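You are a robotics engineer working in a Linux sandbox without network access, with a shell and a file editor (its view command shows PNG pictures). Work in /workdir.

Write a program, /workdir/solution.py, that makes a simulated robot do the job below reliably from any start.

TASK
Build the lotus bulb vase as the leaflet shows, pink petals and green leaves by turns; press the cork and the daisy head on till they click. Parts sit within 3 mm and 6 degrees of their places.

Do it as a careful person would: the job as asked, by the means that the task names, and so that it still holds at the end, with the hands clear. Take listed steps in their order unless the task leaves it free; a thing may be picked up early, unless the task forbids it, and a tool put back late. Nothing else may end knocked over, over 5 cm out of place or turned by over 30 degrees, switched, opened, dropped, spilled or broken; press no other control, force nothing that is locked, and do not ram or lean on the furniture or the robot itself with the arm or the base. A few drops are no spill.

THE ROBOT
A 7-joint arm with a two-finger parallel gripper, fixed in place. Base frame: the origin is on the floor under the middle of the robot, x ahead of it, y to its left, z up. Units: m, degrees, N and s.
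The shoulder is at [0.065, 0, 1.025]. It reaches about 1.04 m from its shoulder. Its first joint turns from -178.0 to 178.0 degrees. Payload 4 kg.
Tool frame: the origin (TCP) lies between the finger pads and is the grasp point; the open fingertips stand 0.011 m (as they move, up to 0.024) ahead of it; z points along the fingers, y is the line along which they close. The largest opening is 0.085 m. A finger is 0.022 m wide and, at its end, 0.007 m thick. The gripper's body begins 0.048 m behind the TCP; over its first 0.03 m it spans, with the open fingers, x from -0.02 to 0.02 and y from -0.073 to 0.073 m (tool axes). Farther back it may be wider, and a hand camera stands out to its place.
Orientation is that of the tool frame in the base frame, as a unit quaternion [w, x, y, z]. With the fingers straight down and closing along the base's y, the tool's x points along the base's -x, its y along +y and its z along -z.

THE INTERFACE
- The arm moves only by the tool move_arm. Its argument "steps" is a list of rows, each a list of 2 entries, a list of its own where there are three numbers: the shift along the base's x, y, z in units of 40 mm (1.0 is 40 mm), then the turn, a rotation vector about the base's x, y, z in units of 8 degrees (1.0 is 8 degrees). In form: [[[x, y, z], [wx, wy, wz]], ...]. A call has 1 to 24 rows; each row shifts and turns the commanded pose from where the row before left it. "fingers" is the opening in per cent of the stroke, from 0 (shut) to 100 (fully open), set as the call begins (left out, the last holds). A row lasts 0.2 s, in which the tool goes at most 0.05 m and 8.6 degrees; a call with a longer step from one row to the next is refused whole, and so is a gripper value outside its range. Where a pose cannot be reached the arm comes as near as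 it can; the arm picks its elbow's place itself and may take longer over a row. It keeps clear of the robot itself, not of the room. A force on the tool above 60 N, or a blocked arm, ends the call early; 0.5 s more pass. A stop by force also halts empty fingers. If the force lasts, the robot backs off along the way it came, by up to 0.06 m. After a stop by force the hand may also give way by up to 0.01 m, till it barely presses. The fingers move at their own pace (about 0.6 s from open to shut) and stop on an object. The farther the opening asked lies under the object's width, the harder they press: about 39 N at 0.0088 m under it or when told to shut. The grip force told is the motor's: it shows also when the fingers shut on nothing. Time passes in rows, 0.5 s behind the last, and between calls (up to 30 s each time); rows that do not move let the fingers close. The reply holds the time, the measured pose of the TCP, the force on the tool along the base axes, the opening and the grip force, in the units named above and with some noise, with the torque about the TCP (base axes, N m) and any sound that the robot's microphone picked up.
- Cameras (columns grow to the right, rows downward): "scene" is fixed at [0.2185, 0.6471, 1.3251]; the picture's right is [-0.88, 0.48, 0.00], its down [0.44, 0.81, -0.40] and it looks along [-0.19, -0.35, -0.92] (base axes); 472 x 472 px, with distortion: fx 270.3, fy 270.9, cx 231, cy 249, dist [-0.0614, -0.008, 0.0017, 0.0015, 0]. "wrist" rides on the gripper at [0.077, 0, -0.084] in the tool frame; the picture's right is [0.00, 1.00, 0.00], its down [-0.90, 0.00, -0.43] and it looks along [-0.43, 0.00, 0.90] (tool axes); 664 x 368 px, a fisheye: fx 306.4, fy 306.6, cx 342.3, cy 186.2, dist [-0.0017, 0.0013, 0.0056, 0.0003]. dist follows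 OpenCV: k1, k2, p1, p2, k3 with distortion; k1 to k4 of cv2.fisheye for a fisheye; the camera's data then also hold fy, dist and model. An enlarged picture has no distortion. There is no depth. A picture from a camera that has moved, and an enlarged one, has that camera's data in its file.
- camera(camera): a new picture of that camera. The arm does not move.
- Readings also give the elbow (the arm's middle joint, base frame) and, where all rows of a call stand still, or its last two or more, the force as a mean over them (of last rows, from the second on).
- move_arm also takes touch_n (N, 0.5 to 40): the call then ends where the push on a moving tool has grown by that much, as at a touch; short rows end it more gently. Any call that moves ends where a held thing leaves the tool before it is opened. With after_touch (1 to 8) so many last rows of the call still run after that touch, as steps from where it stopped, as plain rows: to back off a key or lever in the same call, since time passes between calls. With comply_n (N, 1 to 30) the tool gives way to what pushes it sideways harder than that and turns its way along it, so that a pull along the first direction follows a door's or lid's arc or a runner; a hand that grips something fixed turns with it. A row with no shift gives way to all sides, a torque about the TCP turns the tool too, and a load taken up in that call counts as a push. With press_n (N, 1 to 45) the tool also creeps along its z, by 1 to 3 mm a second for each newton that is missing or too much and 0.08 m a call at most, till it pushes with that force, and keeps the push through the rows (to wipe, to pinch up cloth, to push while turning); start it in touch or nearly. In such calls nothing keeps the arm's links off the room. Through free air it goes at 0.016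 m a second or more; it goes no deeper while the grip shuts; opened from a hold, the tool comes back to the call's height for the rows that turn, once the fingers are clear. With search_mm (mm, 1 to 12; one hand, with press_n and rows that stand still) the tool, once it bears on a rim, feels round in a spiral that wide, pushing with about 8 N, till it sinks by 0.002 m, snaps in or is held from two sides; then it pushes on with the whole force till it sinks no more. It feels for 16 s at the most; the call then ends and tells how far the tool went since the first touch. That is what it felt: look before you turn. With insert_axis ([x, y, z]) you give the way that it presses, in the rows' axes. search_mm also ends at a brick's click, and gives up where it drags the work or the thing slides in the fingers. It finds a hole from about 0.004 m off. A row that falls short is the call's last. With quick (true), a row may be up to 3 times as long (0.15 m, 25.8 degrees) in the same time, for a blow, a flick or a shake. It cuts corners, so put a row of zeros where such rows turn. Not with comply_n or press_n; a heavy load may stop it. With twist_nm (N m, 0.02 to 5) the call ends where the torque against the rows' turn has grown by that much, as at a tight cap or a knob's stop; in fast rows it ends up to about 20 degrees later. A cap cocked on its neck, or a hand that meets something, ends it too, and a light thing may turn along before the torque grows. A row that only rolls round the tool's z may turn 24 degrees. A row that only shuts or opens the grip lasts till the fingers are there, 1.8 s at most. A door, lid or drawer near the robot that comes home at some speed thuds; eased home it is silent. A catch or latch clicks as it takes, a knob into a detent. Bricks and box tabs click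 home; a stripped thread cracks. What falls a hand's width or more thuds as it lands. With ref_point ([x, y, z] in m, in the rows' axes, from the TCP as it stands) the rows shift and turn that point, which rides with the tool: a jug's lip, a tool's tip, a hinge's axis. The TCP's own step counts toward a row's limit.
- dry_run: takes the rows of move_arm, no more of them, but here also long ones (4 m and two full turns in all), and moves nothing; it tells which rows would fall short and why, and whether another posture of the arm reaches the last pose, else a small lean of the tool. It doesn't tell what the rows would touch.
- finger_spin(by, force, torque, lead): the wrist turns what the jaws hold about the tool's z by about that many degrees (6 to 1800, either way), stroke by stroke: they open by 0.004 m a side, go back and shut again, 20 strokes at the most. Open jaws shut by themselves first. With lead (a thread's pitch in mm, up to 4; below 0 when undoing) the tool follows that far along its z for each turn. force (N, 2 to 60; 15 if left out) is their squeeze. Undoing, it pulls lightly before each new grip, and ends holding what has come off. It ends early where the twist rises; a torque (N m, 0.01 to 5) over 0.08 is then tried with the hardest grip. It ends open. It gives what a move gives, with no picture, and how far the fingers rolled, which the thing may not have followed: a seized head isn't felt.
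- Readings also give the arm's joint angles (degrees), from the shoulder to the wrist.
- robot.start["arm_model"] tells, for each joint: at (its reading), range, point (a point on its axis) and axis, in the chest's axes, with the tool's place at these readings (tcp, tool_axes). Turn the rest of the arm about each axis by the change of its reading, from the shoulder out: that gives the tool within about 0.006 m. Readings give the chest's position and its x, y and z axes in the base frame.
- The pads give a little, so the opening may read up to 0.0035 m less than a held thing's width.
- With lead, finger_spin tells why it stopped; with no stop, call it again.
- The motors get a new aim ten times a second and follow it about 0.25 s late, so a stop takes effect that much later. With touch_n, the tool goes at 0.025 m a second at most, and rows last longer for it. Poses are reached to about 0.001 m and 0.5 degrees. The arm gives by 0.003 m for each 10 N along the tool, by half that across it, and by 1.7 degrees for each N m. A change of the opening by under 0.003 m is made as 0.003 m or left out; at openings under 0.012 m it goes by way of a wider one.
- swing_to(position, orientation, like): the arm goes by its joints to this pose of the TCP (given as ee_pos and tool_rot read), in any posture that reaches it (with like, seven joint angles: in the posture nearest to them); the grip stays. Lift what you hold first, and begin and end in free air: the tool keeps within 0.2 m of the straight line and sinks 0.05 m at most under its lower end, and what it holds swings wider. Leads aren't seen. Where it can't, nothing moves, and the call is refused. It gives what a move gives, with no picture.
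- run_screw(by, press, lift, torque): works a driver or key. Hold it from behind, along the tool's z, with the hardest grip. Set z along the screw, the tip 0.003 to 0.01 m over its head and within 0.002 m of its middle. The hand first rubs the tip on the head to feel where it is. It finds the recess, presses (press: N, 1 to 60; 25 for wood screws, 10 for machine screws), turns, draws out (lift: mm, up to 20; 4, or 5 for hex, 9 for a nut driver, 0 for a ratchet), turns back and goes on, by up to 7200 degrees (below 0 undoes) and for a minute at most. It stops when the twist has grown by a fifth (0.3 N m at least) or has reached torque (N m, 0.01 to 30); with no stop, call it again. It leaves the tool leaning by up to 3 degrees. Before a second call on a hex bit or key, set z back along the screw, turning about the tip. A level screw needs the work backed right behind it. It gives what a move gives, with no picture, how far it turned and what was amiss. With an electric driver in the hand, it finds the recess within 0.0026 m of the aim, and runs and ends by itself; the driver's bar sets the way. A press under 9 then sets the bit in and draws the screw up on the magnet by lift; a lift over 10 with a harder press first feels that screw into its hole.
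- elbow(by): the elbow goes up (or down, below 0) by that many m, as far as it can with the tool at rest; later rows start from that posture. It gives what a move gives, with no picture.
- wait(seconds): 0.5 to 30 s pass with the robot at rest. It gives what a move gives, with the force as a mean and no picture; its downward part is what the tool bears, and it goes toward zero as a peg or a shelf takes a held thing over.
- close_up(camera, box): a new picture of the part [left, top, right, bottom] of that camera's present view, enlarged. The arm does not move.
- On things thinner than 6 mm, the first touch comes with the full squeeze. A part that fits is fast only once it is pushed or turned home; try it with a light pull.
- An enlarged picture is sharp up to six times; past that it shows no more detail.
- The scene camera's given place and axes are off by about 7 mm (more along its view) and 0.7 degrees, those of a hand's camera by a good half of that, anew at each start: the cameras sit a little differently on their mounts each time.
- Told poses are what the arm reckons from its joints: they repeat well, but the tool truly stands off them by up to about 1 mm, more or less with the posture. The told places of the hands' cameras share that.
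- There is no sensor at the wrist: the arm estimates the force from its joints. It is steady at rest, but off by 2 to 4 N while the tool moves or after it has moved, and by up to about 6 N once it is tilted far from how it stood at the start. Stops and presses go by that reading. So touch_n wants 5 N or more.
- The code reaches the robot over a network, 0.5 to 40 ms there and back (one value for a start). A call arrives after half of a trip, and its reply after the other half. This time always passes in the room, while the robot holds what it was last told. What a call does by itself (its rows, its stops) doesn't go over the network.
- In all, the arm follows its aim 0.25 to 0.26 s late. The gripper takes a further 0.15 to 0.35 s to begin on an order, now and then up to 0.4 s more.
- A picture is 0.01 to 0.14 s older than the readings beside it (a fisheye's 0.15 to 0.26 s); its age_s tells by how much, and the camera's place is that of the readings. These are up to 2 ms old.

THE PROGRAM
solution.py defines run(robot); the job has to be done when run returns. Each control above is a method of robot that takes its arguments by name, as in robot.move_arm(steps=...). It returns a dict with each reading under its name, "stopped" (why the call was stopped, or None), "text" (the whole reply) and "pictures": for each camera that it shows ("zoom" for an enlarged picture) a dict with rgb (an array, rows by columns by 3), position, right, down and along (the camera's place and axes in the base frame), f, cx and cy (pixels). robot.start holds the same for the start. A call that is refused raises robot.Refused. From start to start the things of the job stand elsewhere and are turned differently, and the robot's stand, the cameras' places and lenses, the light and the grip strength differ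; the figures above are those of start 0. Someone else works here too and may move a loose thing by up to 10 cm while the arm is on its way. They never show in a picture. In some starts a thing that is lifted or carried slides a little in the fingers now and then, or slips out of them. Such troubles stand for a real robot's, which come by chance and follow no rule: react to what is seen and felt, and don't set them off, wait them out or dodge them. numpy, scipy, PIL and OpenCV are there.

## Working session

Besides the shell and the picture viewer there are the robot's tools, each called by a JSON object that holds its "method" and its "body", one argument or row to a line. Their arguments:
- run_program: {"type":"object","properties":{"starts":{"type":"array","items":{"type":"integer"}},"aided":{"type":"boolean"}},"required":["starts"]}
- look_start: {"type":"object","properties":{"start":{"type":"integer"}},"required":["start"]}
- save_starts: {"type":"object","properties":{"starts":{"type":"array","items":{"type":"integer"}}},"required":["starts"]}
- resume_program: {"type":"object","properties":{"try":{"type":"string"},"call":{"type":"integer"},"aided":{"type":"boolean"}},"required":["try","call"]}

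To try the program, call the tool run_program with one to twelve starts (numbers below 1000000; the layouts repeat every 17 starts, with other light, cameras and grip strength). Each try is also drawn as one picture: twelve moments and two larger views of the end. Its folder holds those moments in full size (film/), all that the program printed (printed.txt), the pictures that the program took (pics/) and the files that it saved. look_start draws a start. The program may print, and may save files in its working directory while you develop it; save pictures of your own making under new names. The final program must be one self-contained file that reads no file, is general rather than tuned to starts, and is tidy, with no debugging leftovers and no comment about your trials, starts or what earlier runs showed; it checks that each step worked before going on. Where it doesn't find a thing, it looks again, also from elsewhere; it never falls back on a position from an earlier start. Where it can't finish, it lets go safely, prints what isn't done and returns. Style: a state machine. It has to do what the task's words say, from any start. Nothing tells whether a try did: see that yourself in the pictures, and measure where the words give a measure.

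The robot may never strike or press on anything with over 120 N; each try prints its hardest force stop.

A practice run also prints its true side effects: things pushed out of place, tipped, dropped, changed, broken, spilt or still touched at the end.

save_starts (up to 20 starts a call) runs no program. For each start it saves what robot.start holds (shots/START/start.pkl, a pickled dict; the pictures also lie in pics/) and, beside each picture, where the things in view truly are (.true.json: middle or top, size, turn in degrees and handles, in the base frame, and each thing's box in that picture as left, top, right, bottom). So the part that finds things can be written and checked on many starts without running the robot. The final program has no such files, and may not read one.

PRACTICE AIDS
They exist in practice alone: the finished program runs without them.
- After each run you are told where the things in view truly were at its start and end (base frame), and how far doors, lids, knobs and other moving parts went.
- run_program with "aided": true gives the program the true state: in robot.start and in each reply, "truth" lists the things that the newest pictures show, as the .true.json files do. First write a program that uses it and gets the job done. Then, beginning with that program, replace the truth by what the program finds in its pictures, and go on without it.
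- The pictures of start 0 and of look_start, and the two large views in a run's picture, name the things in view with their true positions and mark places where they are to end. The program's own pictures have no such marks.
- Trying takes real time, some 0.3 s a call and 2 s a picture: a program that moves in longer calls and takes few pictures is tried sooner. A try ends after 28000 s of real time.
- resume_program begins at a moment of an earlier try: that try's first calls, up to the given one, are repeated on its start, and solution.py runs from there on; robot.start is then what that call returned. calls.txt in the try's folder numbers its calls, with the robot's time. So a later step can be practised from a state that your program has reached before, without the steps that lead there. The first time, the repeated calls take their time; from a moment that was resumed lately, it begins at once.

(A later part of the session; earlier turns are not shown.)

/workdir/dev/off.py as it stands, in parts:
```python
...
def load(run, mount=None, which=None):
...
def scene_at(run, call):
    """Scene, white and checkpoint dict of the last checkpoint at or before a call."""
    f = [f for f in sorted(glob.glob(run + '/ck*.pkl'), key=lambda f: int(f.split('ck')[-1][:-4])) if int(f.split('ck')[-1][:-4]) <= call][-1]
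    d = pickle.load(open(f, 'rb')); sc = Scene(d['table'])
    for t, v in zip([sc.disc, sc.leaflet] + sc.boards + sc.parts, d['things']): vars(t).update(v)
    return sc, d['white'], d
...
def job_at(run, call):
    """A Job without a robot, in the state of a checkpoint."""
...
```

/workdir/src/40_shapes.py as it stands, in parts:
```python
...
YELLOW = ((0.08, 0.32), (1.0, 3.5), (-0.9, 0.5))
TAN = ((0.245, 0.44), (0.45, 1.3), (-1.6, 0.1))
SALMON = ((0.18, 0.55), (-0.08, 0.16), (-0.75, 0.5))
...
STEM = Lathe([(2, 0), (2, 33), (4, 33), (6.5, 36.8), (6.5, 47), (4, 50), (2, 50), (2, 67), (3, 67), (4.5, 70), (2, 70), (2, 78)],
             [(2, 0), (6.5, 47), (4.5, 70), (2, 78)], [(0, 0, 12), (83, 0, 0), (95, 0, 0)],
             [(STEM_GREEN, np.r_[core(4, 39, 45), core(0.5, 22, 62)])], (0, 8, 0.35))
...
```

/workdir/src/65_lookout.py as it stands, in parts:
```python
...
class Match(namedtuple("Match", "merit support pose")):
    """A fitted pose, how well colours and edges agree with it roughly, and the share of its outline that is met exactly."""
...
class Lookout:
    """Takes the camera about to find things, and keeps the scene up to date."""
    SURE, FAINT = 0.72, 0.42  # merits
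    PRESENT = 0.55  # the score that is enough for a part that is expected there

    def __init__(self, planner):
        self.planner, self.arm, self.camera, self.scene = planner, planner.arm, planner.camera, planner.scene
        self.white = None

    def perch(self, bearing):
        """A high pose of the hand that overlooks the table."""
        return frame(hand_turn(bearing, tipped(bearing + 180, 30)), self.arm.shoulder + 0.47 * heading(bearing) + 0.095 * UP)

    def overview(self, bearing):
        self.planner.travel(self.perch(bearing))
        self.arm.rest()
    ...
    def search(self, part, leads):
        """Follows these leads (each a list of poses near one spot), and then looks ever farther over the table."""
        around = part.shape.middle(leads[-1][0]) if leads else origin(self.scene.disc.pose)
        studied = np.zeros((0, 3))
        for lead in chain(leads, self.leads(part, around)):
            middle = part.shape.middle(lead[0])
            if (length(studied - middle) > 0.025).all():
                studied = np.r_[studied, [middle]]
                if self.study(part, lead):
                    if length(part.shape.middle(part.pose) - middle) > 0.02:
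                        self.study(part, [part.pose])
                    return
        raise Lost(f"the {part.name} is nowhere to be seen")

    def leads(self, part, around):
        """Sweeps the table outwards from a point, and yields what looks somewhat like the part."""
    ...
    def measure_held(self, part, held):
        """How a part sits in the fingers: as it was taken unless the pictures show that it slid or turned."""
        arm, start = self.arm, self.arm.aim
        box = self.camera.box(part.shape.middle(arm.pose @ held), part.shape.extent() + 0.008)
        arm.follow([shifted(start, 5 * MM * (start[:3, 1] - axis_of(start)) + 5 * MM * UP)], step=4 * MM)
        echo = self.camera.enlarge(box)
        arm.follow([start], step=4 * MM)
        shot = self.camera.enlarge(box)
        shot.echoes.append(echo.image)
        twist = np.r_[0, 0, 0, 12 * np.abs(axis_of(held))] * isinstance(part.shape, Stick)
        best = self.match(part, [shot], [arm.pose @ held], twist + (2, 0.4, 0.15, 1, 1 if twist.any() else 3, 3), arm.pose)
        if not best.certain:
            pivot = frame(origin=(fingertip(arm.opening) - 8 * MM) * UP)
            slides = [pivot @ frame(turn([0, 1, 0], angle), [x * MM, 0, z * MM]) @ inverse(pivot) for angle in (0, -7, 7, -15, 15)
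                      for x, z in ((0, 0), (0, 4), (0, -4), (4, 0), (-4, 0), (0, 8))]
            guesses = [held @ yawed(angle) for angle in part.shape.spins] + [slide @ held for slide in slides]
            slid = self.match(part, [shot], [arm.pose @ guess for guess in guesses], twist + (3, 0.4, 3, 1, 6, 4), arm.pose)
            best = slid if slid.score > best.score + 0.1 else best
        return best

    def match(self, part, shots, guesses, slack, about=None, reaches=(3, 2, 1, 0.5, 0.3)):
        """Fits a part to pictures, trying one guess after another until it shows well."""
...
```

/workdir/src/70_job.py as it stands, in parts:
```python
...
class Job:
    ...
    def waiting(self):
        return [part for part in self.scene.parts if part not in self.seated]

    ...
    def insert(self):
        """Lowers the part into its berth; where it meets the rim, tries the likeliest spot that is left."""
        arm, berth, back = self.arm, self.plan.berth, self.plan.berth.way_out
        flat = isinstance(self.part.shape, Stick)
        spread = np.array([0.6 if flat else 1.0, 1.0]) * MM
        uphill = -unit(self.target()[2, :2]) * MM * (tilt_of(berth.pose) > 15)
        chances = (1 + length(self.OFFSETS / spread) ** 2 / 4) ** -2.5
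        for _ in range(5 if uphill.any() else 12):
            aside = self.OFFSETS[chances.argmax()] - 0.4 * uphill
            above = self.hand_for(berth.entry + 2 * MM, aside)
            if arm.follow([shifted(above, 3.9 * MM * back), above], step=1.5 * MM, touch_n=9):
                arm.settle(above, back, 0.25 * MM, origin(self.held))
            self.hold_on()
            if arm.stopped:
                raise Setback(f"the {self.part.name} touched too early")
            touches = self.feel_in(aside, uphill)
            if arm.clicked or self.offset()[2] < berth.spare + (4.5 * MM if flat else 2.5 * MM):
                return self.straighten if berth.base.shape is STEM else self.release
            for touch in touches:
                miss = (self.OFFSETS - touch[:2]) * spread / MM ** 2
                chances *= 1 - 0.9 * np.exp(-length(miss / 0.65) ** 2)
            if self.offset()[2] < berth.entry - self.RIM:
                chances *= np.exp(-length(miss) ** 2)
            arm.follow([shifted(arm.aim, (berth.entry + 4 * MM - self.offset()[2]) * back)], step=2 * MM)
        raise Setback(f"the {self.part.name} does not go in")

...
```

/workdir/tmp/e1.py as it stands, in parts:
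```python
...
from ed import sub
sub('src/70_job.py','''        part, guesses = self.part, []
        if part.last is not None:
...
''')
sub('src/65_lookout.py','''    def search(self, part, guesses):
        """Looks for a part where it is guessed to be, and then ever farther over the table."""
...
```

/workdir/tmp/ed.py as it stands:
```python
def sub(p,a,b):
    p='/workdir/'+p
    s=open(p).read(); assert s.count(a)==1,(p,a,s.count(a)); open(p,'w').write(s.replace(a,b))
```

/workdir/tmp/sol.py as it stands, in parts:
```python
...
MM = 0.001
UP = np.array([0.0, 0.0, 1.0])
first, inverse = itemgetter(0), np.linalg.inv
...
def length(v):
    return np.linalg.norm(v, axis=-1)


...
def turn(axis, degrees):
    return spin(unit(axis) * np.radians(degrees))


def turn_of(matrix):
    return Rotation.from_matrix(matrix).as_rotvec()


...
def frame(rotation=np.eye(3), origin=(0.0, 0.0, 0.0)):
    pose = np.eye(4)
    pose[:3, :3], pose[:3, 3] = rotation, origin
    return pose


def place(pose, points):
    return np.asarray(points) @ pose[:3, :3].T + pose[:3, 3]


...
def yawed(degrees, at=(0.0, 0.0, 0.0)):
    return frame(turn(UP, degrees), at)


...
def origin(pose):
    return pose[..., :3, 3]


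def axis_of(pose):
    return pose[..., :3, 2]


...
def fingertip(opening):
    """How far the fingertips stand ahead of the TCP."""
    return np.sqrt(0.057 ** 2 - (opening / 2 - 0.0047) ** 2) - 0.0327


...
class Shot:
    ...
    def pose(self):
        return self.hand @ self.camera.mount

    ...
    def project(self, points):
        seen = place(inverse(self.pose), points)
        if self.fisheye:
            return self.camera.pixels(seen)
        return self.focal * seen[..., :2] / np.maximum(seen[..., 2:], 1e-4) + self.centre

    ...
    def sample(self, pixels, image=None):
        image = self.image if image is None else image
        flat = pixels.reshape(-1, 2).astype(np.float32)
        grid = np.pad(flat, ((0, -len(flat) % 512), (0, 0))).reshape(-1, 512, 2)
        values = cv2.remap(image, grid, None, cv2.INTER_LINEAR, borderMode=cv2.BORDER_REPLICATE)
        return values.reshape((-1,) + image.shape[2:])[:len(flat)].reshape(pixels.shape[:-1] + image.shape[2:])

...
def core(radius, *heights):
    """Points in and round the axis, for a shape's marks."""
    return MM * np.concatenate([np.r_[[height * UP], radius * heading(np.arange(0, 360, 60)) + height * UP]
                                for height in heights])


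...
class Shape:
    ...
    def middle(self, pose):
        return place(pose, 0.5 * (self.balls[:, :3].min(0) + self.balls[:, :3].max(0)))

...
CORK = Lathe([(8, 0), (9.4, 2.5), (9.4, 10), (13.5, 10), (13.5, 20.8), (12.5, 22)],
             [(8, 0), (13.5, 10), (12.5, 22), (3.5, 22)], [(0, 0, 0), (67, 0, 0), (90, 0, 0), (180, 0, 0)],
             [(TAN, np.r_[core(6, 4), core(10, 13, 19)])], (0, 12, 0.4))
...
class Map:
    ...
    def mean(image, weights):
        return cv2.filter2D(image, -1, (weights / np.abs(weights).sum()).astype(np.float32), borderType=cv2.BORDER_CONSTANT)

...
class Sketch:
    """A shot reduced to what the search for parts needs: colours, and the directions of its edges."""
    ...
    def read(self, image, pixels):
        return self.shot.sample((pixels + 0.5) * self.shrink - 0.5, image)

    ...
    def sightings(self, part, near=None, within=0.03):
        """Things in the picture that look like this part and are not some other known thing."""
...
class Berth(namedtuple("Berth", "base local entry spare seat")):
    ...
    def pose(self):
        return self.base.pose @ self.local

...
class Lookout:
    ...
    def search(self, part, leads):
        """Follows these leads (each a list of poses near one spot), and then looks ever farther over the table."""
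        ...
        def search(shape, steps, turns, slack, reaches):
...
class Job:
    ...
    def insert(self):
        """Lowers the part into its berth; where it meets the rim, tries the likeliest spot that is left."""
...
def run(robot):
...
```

View /workdir/tmp/m.png

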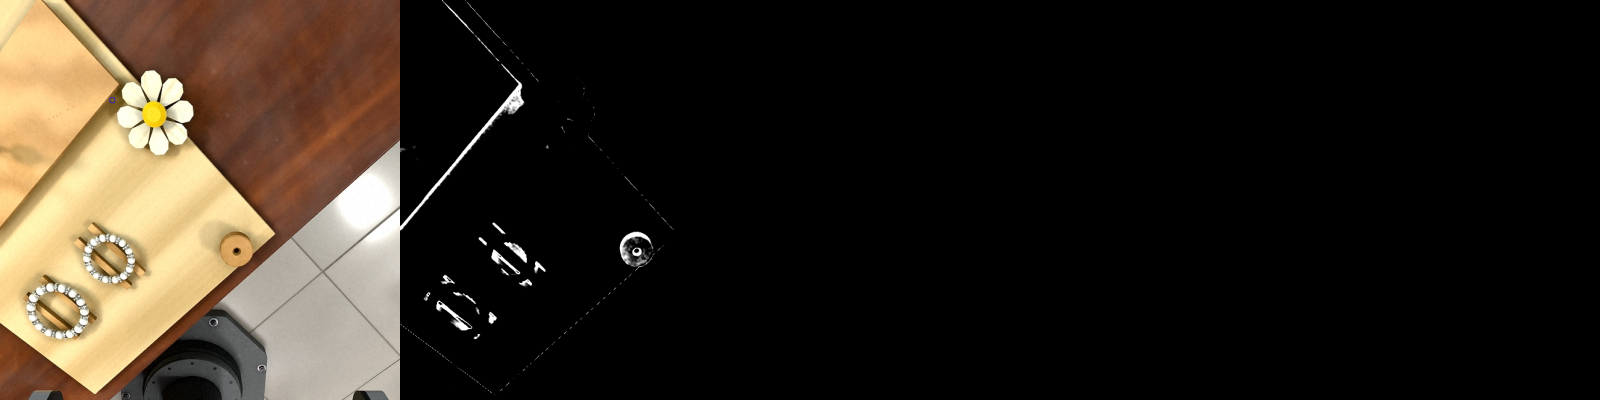

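```bash
cd /workdir && cat > tmp/ctan.py <<'E'
import sys,re; sys.path.insert(0,'dev')
from off import *
from multiprocessing import Pool
def one(run):
    log=open(run+'/log.txt').read()
    m=re.search(r'confirm cork True \S+ \[(.*?)\] tilt (\S+)',log)
    if not m or 'SURVEY' not in log or not glob.glob(run+'/shot010.pkl'): return None
    true=np.array(m.group(1).split(),float)*MM
    sc,white,d=scene_at(run,60); part=sc.parts[3]; part.pose=None
    sh=load(run,which=range(12,17)); sh={n:s for n,s in list(sh.items()) if n<16}
    out='%s t%s'%(run[5:],m.group(2)); cols=[]
    for s in sh.values():
        px=s.project(true+core(6,0)[1:])
        if (px>0).all() and (px<s.size).all(): l=np.log((np.median(s.sample(px),0)+6)/(white+6)); cols.append([l[0]-l[1],l[1]-l[2],l[1]])
    out+=' col %s'%(np.round(np.mean(cols,0),2) if cols else None)
    for tan in (((0.245,0.44),(0.45,1.3),(-1.6,0.1)),((0.245,0.46),(0.36,1.3),(-1.6,0.1))):
        CORK.marks=[(tan,CORK.marks[0][1])]
        f=[(m_,length(CORK.middle(p)-true)<.012) for s in sh.values() for m_,p in Sketch(s,sc,white).sightings(part)]
        out+=' | true %.2f false %.2f n%d'%(max([a for a,b in f if b]+[0]),max([a for a,b in f if not b]+[0]),len(f))
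    return out
runs=sorted(glob.glob('runs/04[025]_*')+glob.glob('runs/056_*'))
with Pool(2) as p:
    for r in p.imap(one,runs):
        if r: print(r,flush=True)
E
timeout 560 python3 tmp/ctan.py
```

```text
040_start52 t180.0 col [ 0.25  0.42 -0.35] | true 0.95 false 0.44 n9 | true 1.07 false 0.52 n24
040_start55 t0.0 col [ 0.28  0.49 -0.41] | true 0.95 false 0.41 n9 | true 0.99 false 0.63 n24
040_start58 t67.0 col [ 0.27  0.41 -0.47] | true 0.00 false 0.84 n2 | true 0.00 false 1.01 n22
040_start59 t67.0 col [ 0.25  0.48 -0.57] | true 0.85 false 0.52 n9 | true 0.87 false 0.58 n29
040_start70 t0.0 col [ 0.27  0.45 -0.49] | true 0.85 false 0.54 n5 | true 0.95 false 0.56 n28
040_start71 t0.0 col [ 0.27  0.44 -0.38] | true 0.82 false 0.56 n17 | true 0.94 false 0.59 n33
042_start56 t0.0 col [ 0.28  0.46 -0.5 ] | true 0.80 false 0.51 n8 | true 0.96 false 0.61 n29
042_start60 t0.0 col [ 0.28  0.43 -0.46] | true 0.81 false 0.58 n10 | true 0.93 false 0.59 n26
042_start61 t90.0 col [ 0.29  0.5  -0.48] | true 0.85 false 0.49 n11 | true 0.96 false 0.59 n27
042_start69 t180.0 col [ 0.28  0.48 -0.45] | true 0.95 false 0.54 n13 | true 1.07 false 0.64 n30
042_start75 t67.0 col [ 0.41  0.59 -1.13] | true 0.00 false 0.90 n7 | true 0.00 false 0.93 n22
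042_start87 t0.0 col [ 0.28  0.47 -0.36] | true 0.92 false 0.50 n5 | true 0.97 false 0.57 n28
045_start62 t0.0 col [ 0.27  0.47 -0.48] | true 0.87 false 0.54 n13 | true 0.92 false 0.62 n28
045_start63 t0.0 col [ 0.26  0.42 -0.44] | true 0.69 false 0.51 n5 | true 0.91 false 0.58 n24
045_start64 t67.0 col [ 0.28  0.47 -0.5 ] | true 0.83 false 0.49 n5 | true 0.87 false 0.55 n27
045_start65 t0.0 col [ 0.29  0.47 -0.55] | true 0.91 false 0.53 n2 | true 0.98 false 0.58 n28
045_start66 t0.0 col [ 0.27  0.45 -0.52] | true 0.85 false 0.54 n7 | true 0.94 false 0.53 n17
045_start67 t0.0 col [ 0.28  0.46 -0.45] | true 0.87 false 0.55 n5 | true 0.95 false 0.62 n28
056_start76 t67.0 col [ 0.28  0.52 -0.62] | true 0.96 false 0.51 n7 | true 0.97 false 0.58 n28
056_start77 t0.0 col [ 0.3   0.5  -0.46] | true 0.86 false 0.50 n18 | true 0.86 false 0.57 n39
056_start78 t90.0 col [ 0.3   0.54 -0.56] | true 0.91 false 0.51 n18 | true 0.94 false 0.58 n28
056_start79 t0.0 col [ 0.28  0.49 -0.46] | true 0.87 false 0.57 n16 | true 0.92 false 0.62 n30
056_start80 t0.0 col [ 0.26  0.42 -0.33] | true 0.73 false 0.49 n8 | true 0.92 false 0.60 n25
056_start81 t67.0 col [ 0.27  0.45 -0.39] | true 0.82 false 0.51 n4 | true 0.85 false 0.58 n28
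056_start82 t0.0 col [ 0.29  0.49 -0.45] | true 0.95 false 0.57 n6 | true 0.99 false 0.61 n32
056_start83 t0.0 col [ 0.27  0.44 -0.5 ] | true 0.82 false 0.55 n10 | true 0.96 false 0.54 n22
056_start84 t0.0 col [ 0.29  0.47 -0.58] | true 0.86 false 0.52 n9 | true 0.93 false 0.62 n29
056_start85 t67.0 col [ 0.3   0.53 -0.51] | true 0.98 false 0.53 n31 | true 0.98 false 0.64 n40
056_start86 t180.0 col [ 0.25  0.41 -0.23] | true 0.96 false 0.56 n8 | true 1.05 false 0.57 n23
056_start88 t0.0 col [ 0.27  0.43 -0.4 ] | true 0.00 false 0.54 n13 | true 0.93 false 0.56 n30
```

```bash
cd /workdir && cp -r src tmp/src_056 && python3 - <<'E'
import sys; sys.path.insert(0,'tmp')
from ed import sub
sub('src/40_shapes.py','TAN = ((0.245, 0.44), (0.45, 1.3), (-1.6, 0.1))','TAN = ((0.245, 0.46), (0.38, 1.3), (-1.6, 0.1))')
sub('src/65_lookout.py','''        around = part.shape.middle(leads[-1][0]) if leads else origin(self.scene.disc.pose)
''','''        board = self.scene.boards[0 if isinstance(part.shape, Stick) else 1]
        around = part.shape.middle(leads[-1][0]) if leads else origin(board.pose)
''')
sub('src/70_job.py','''        for _ in range(5 if uphill.any() else 12):''','''        for _ in range(2 if berth.base.shape is STEM else 5 if uphill.any() else 8):  # the stem gives way, and is looked at anew''')
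E
cat > tmp/hcmp.py <<'E'
import sys,re; sys.path.insert(0,'dev')
from off import *
from multiprocessing import Pool
OLD=[(a,x,z) for a in (0,-7,7,-15,15) for x,z in ((0,0),(0,4),(0,-4),(4,0),(-4,0),(0,8))]
NEW=[(0,x,z) for x,z in ((4,4),(-4,4),(4,8),(-4,8),(8,0),(-8,0),(8,4),(-8,4),(4,-4),(-4,-4))]
def one(f):
    run=f[:-12]; n=int(f[-7:-4]); name,held,res=pickle.load(open(f,'rb'))
    log=open(run+'/log.txt').read(); pos=log.find('deg shot %d\n'%n); call=int(re.findall(r'CARRY .*? #(\d+)',log[:pos])[-1])
    job=job_at(run,call); lk=job.lookout
    sh=load(run,which=[n-1,n]); shot=sh[n]; shot.echoes=[sh[n-1].image]; hand=shot.hand
    part=[p for p in job.waiting() if p.name==name][0]
    twist=np.r_[0,0,0,12*np.abs(axis_of(held))]*isinstance(part.shape,Stick)
    best=lk.match(part,[shot],[hand@held],twist+(2,.4,.15,1,1 if twist.any() else 3,3),hand)
    if best.certain: return None
    pivot=frame(origin=(fingertip(shot.opening)-8*MM)*UP)
    g=lambda a,x,z: hand@pivot@frame(turn([0,1,0],a),[x*MM,0,z*MM])@inverse(pivot)@held
    ms={k:lk.match(part,[shot],[g(*k)],twist+(3,.4,3,1,6,4),hand) for k in OLD+NEW}
    sp=[lk.match(part,[shot],[hand@held@yawed(a)],twist+(3,.4,3,1,6,4),hand) for a in part.shape.spins]
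    def pick(keys):
        b=Match(0,0,None)
        for m in sp+[ms[k] for k in keys]:
            if m.score>b.score+.04: b=m
            if b.certain: break
        return b if b.score>best.score+.1 else best
    o=pick(OLD); w=pick(OLD[:6]+NEW+OLD[6:])
    def d(m):
        h=inverse(hand)@m.pose@inverse(held); tip=np.array([0,0,.018])
        return '%.2f %s %s'%(m.score,((place(h,tip)-tip)*1000).round(1),np.degrees(turn_of(h[:3,:3])).round(0))
    return (w is not o, '%s %s first %.2f | old %s | new %s'%(f[5:-4],name,best.score,d(o),d(w)))
fs=sorted(glob.glob('runs/04[25]_*/held*.pkl')+glob.glob('runs/056*/held*.pkl'))
k=0
with Pool(2) as p:
    for r in p.imap(one,fs):
        if r:
            k+=1
            if r[0]: print(r[1],flush=True)
print(k,'of',len(fs))
E
OMP_NUM_THREADS=1 OPENBLAS_NUM_THREADS=1 timeout 3000 python3 tmp/hcmp.py
```

```text
042_start61/held063 petal first 0.54 | old 0.93 [-1.9 -0.1  8.8] [0. 4. 1.] | new 1.07 [2.7 0.2 8.6] [-0. -2.  1.]
056_start76/held027 bulb first 0.59 | old 0.91 [2.4 0.1 3.4] [ -0. -15.   1.] | new 0.95 [5.5 0.  4.2] [-0.  1.  0.]
284 of 408
```

```bash
cd /workdir && python3 - <<'E'
import sys; sys.path.insert(0,'tmp')
from ed import sub
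sub('src/65_lookout.py','''    PRESENT = 0.55  # the score that is enough for a part that is expected there
''','''    PRESENT = 0.55  # the score that is enough for a part that is expected there
    # How a part may have turned (degrees) and slid (mm along the tool's x and z) between the pads.
    SLIDES = ([(0, x, z) for x, z in sorted(product((0, 4, -4, 8, -8), (0, 4, -4, 8)), key=length)] +
              [(angle, x, z) for angle in (-7, 7, -15, 15) for x, z in ((0, 0), (0, 4), (0, -4), (4, 0), (-4, 0), (0, 8))])
''')
sub('src/65_lookout.py','''            slides = [pivot @ frame(turn([0, 1, 0], angle), [x * MM, 0, z * MM]) @ inverse(pivot) for angle in (0, -7, 7, -15, 15)
                      for x, z in ((0, 0), (0, 4), (0, -4), (4, 0), (-4, 0), (0, 8))]
''','''            slides = [pivot @ frame(turn([0, 1, 0], angle), [x * MM, 0, z * MM]) @ inverse(pivot) for angle, x, z in self.SLIDES]
''')
sub('src/70_job.py','''        for _ in range(2 if berth.base.shape is STEM else 5 if uphill.any() else 8):  # the stem gives way, and is looked at anew''',
'''        for _ in range(2 if berth.base.shape is STEM else 5 if uphill.any() else 8):''')
sub('src/70_job.py','''        """Lowers the part into its berth; where it meets the rim, tries the likeliest spot that is left."""''',
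'''        """Lowers the part into its berth; where it meets the rim, tries the likeliest spot that is left.

        The stem tips away from a miss, so it gets only a few tries before it is looked at anew.
        """''')
E
./build.sh dev/hooks.py dev/log.py
```

```text
(no output)
```

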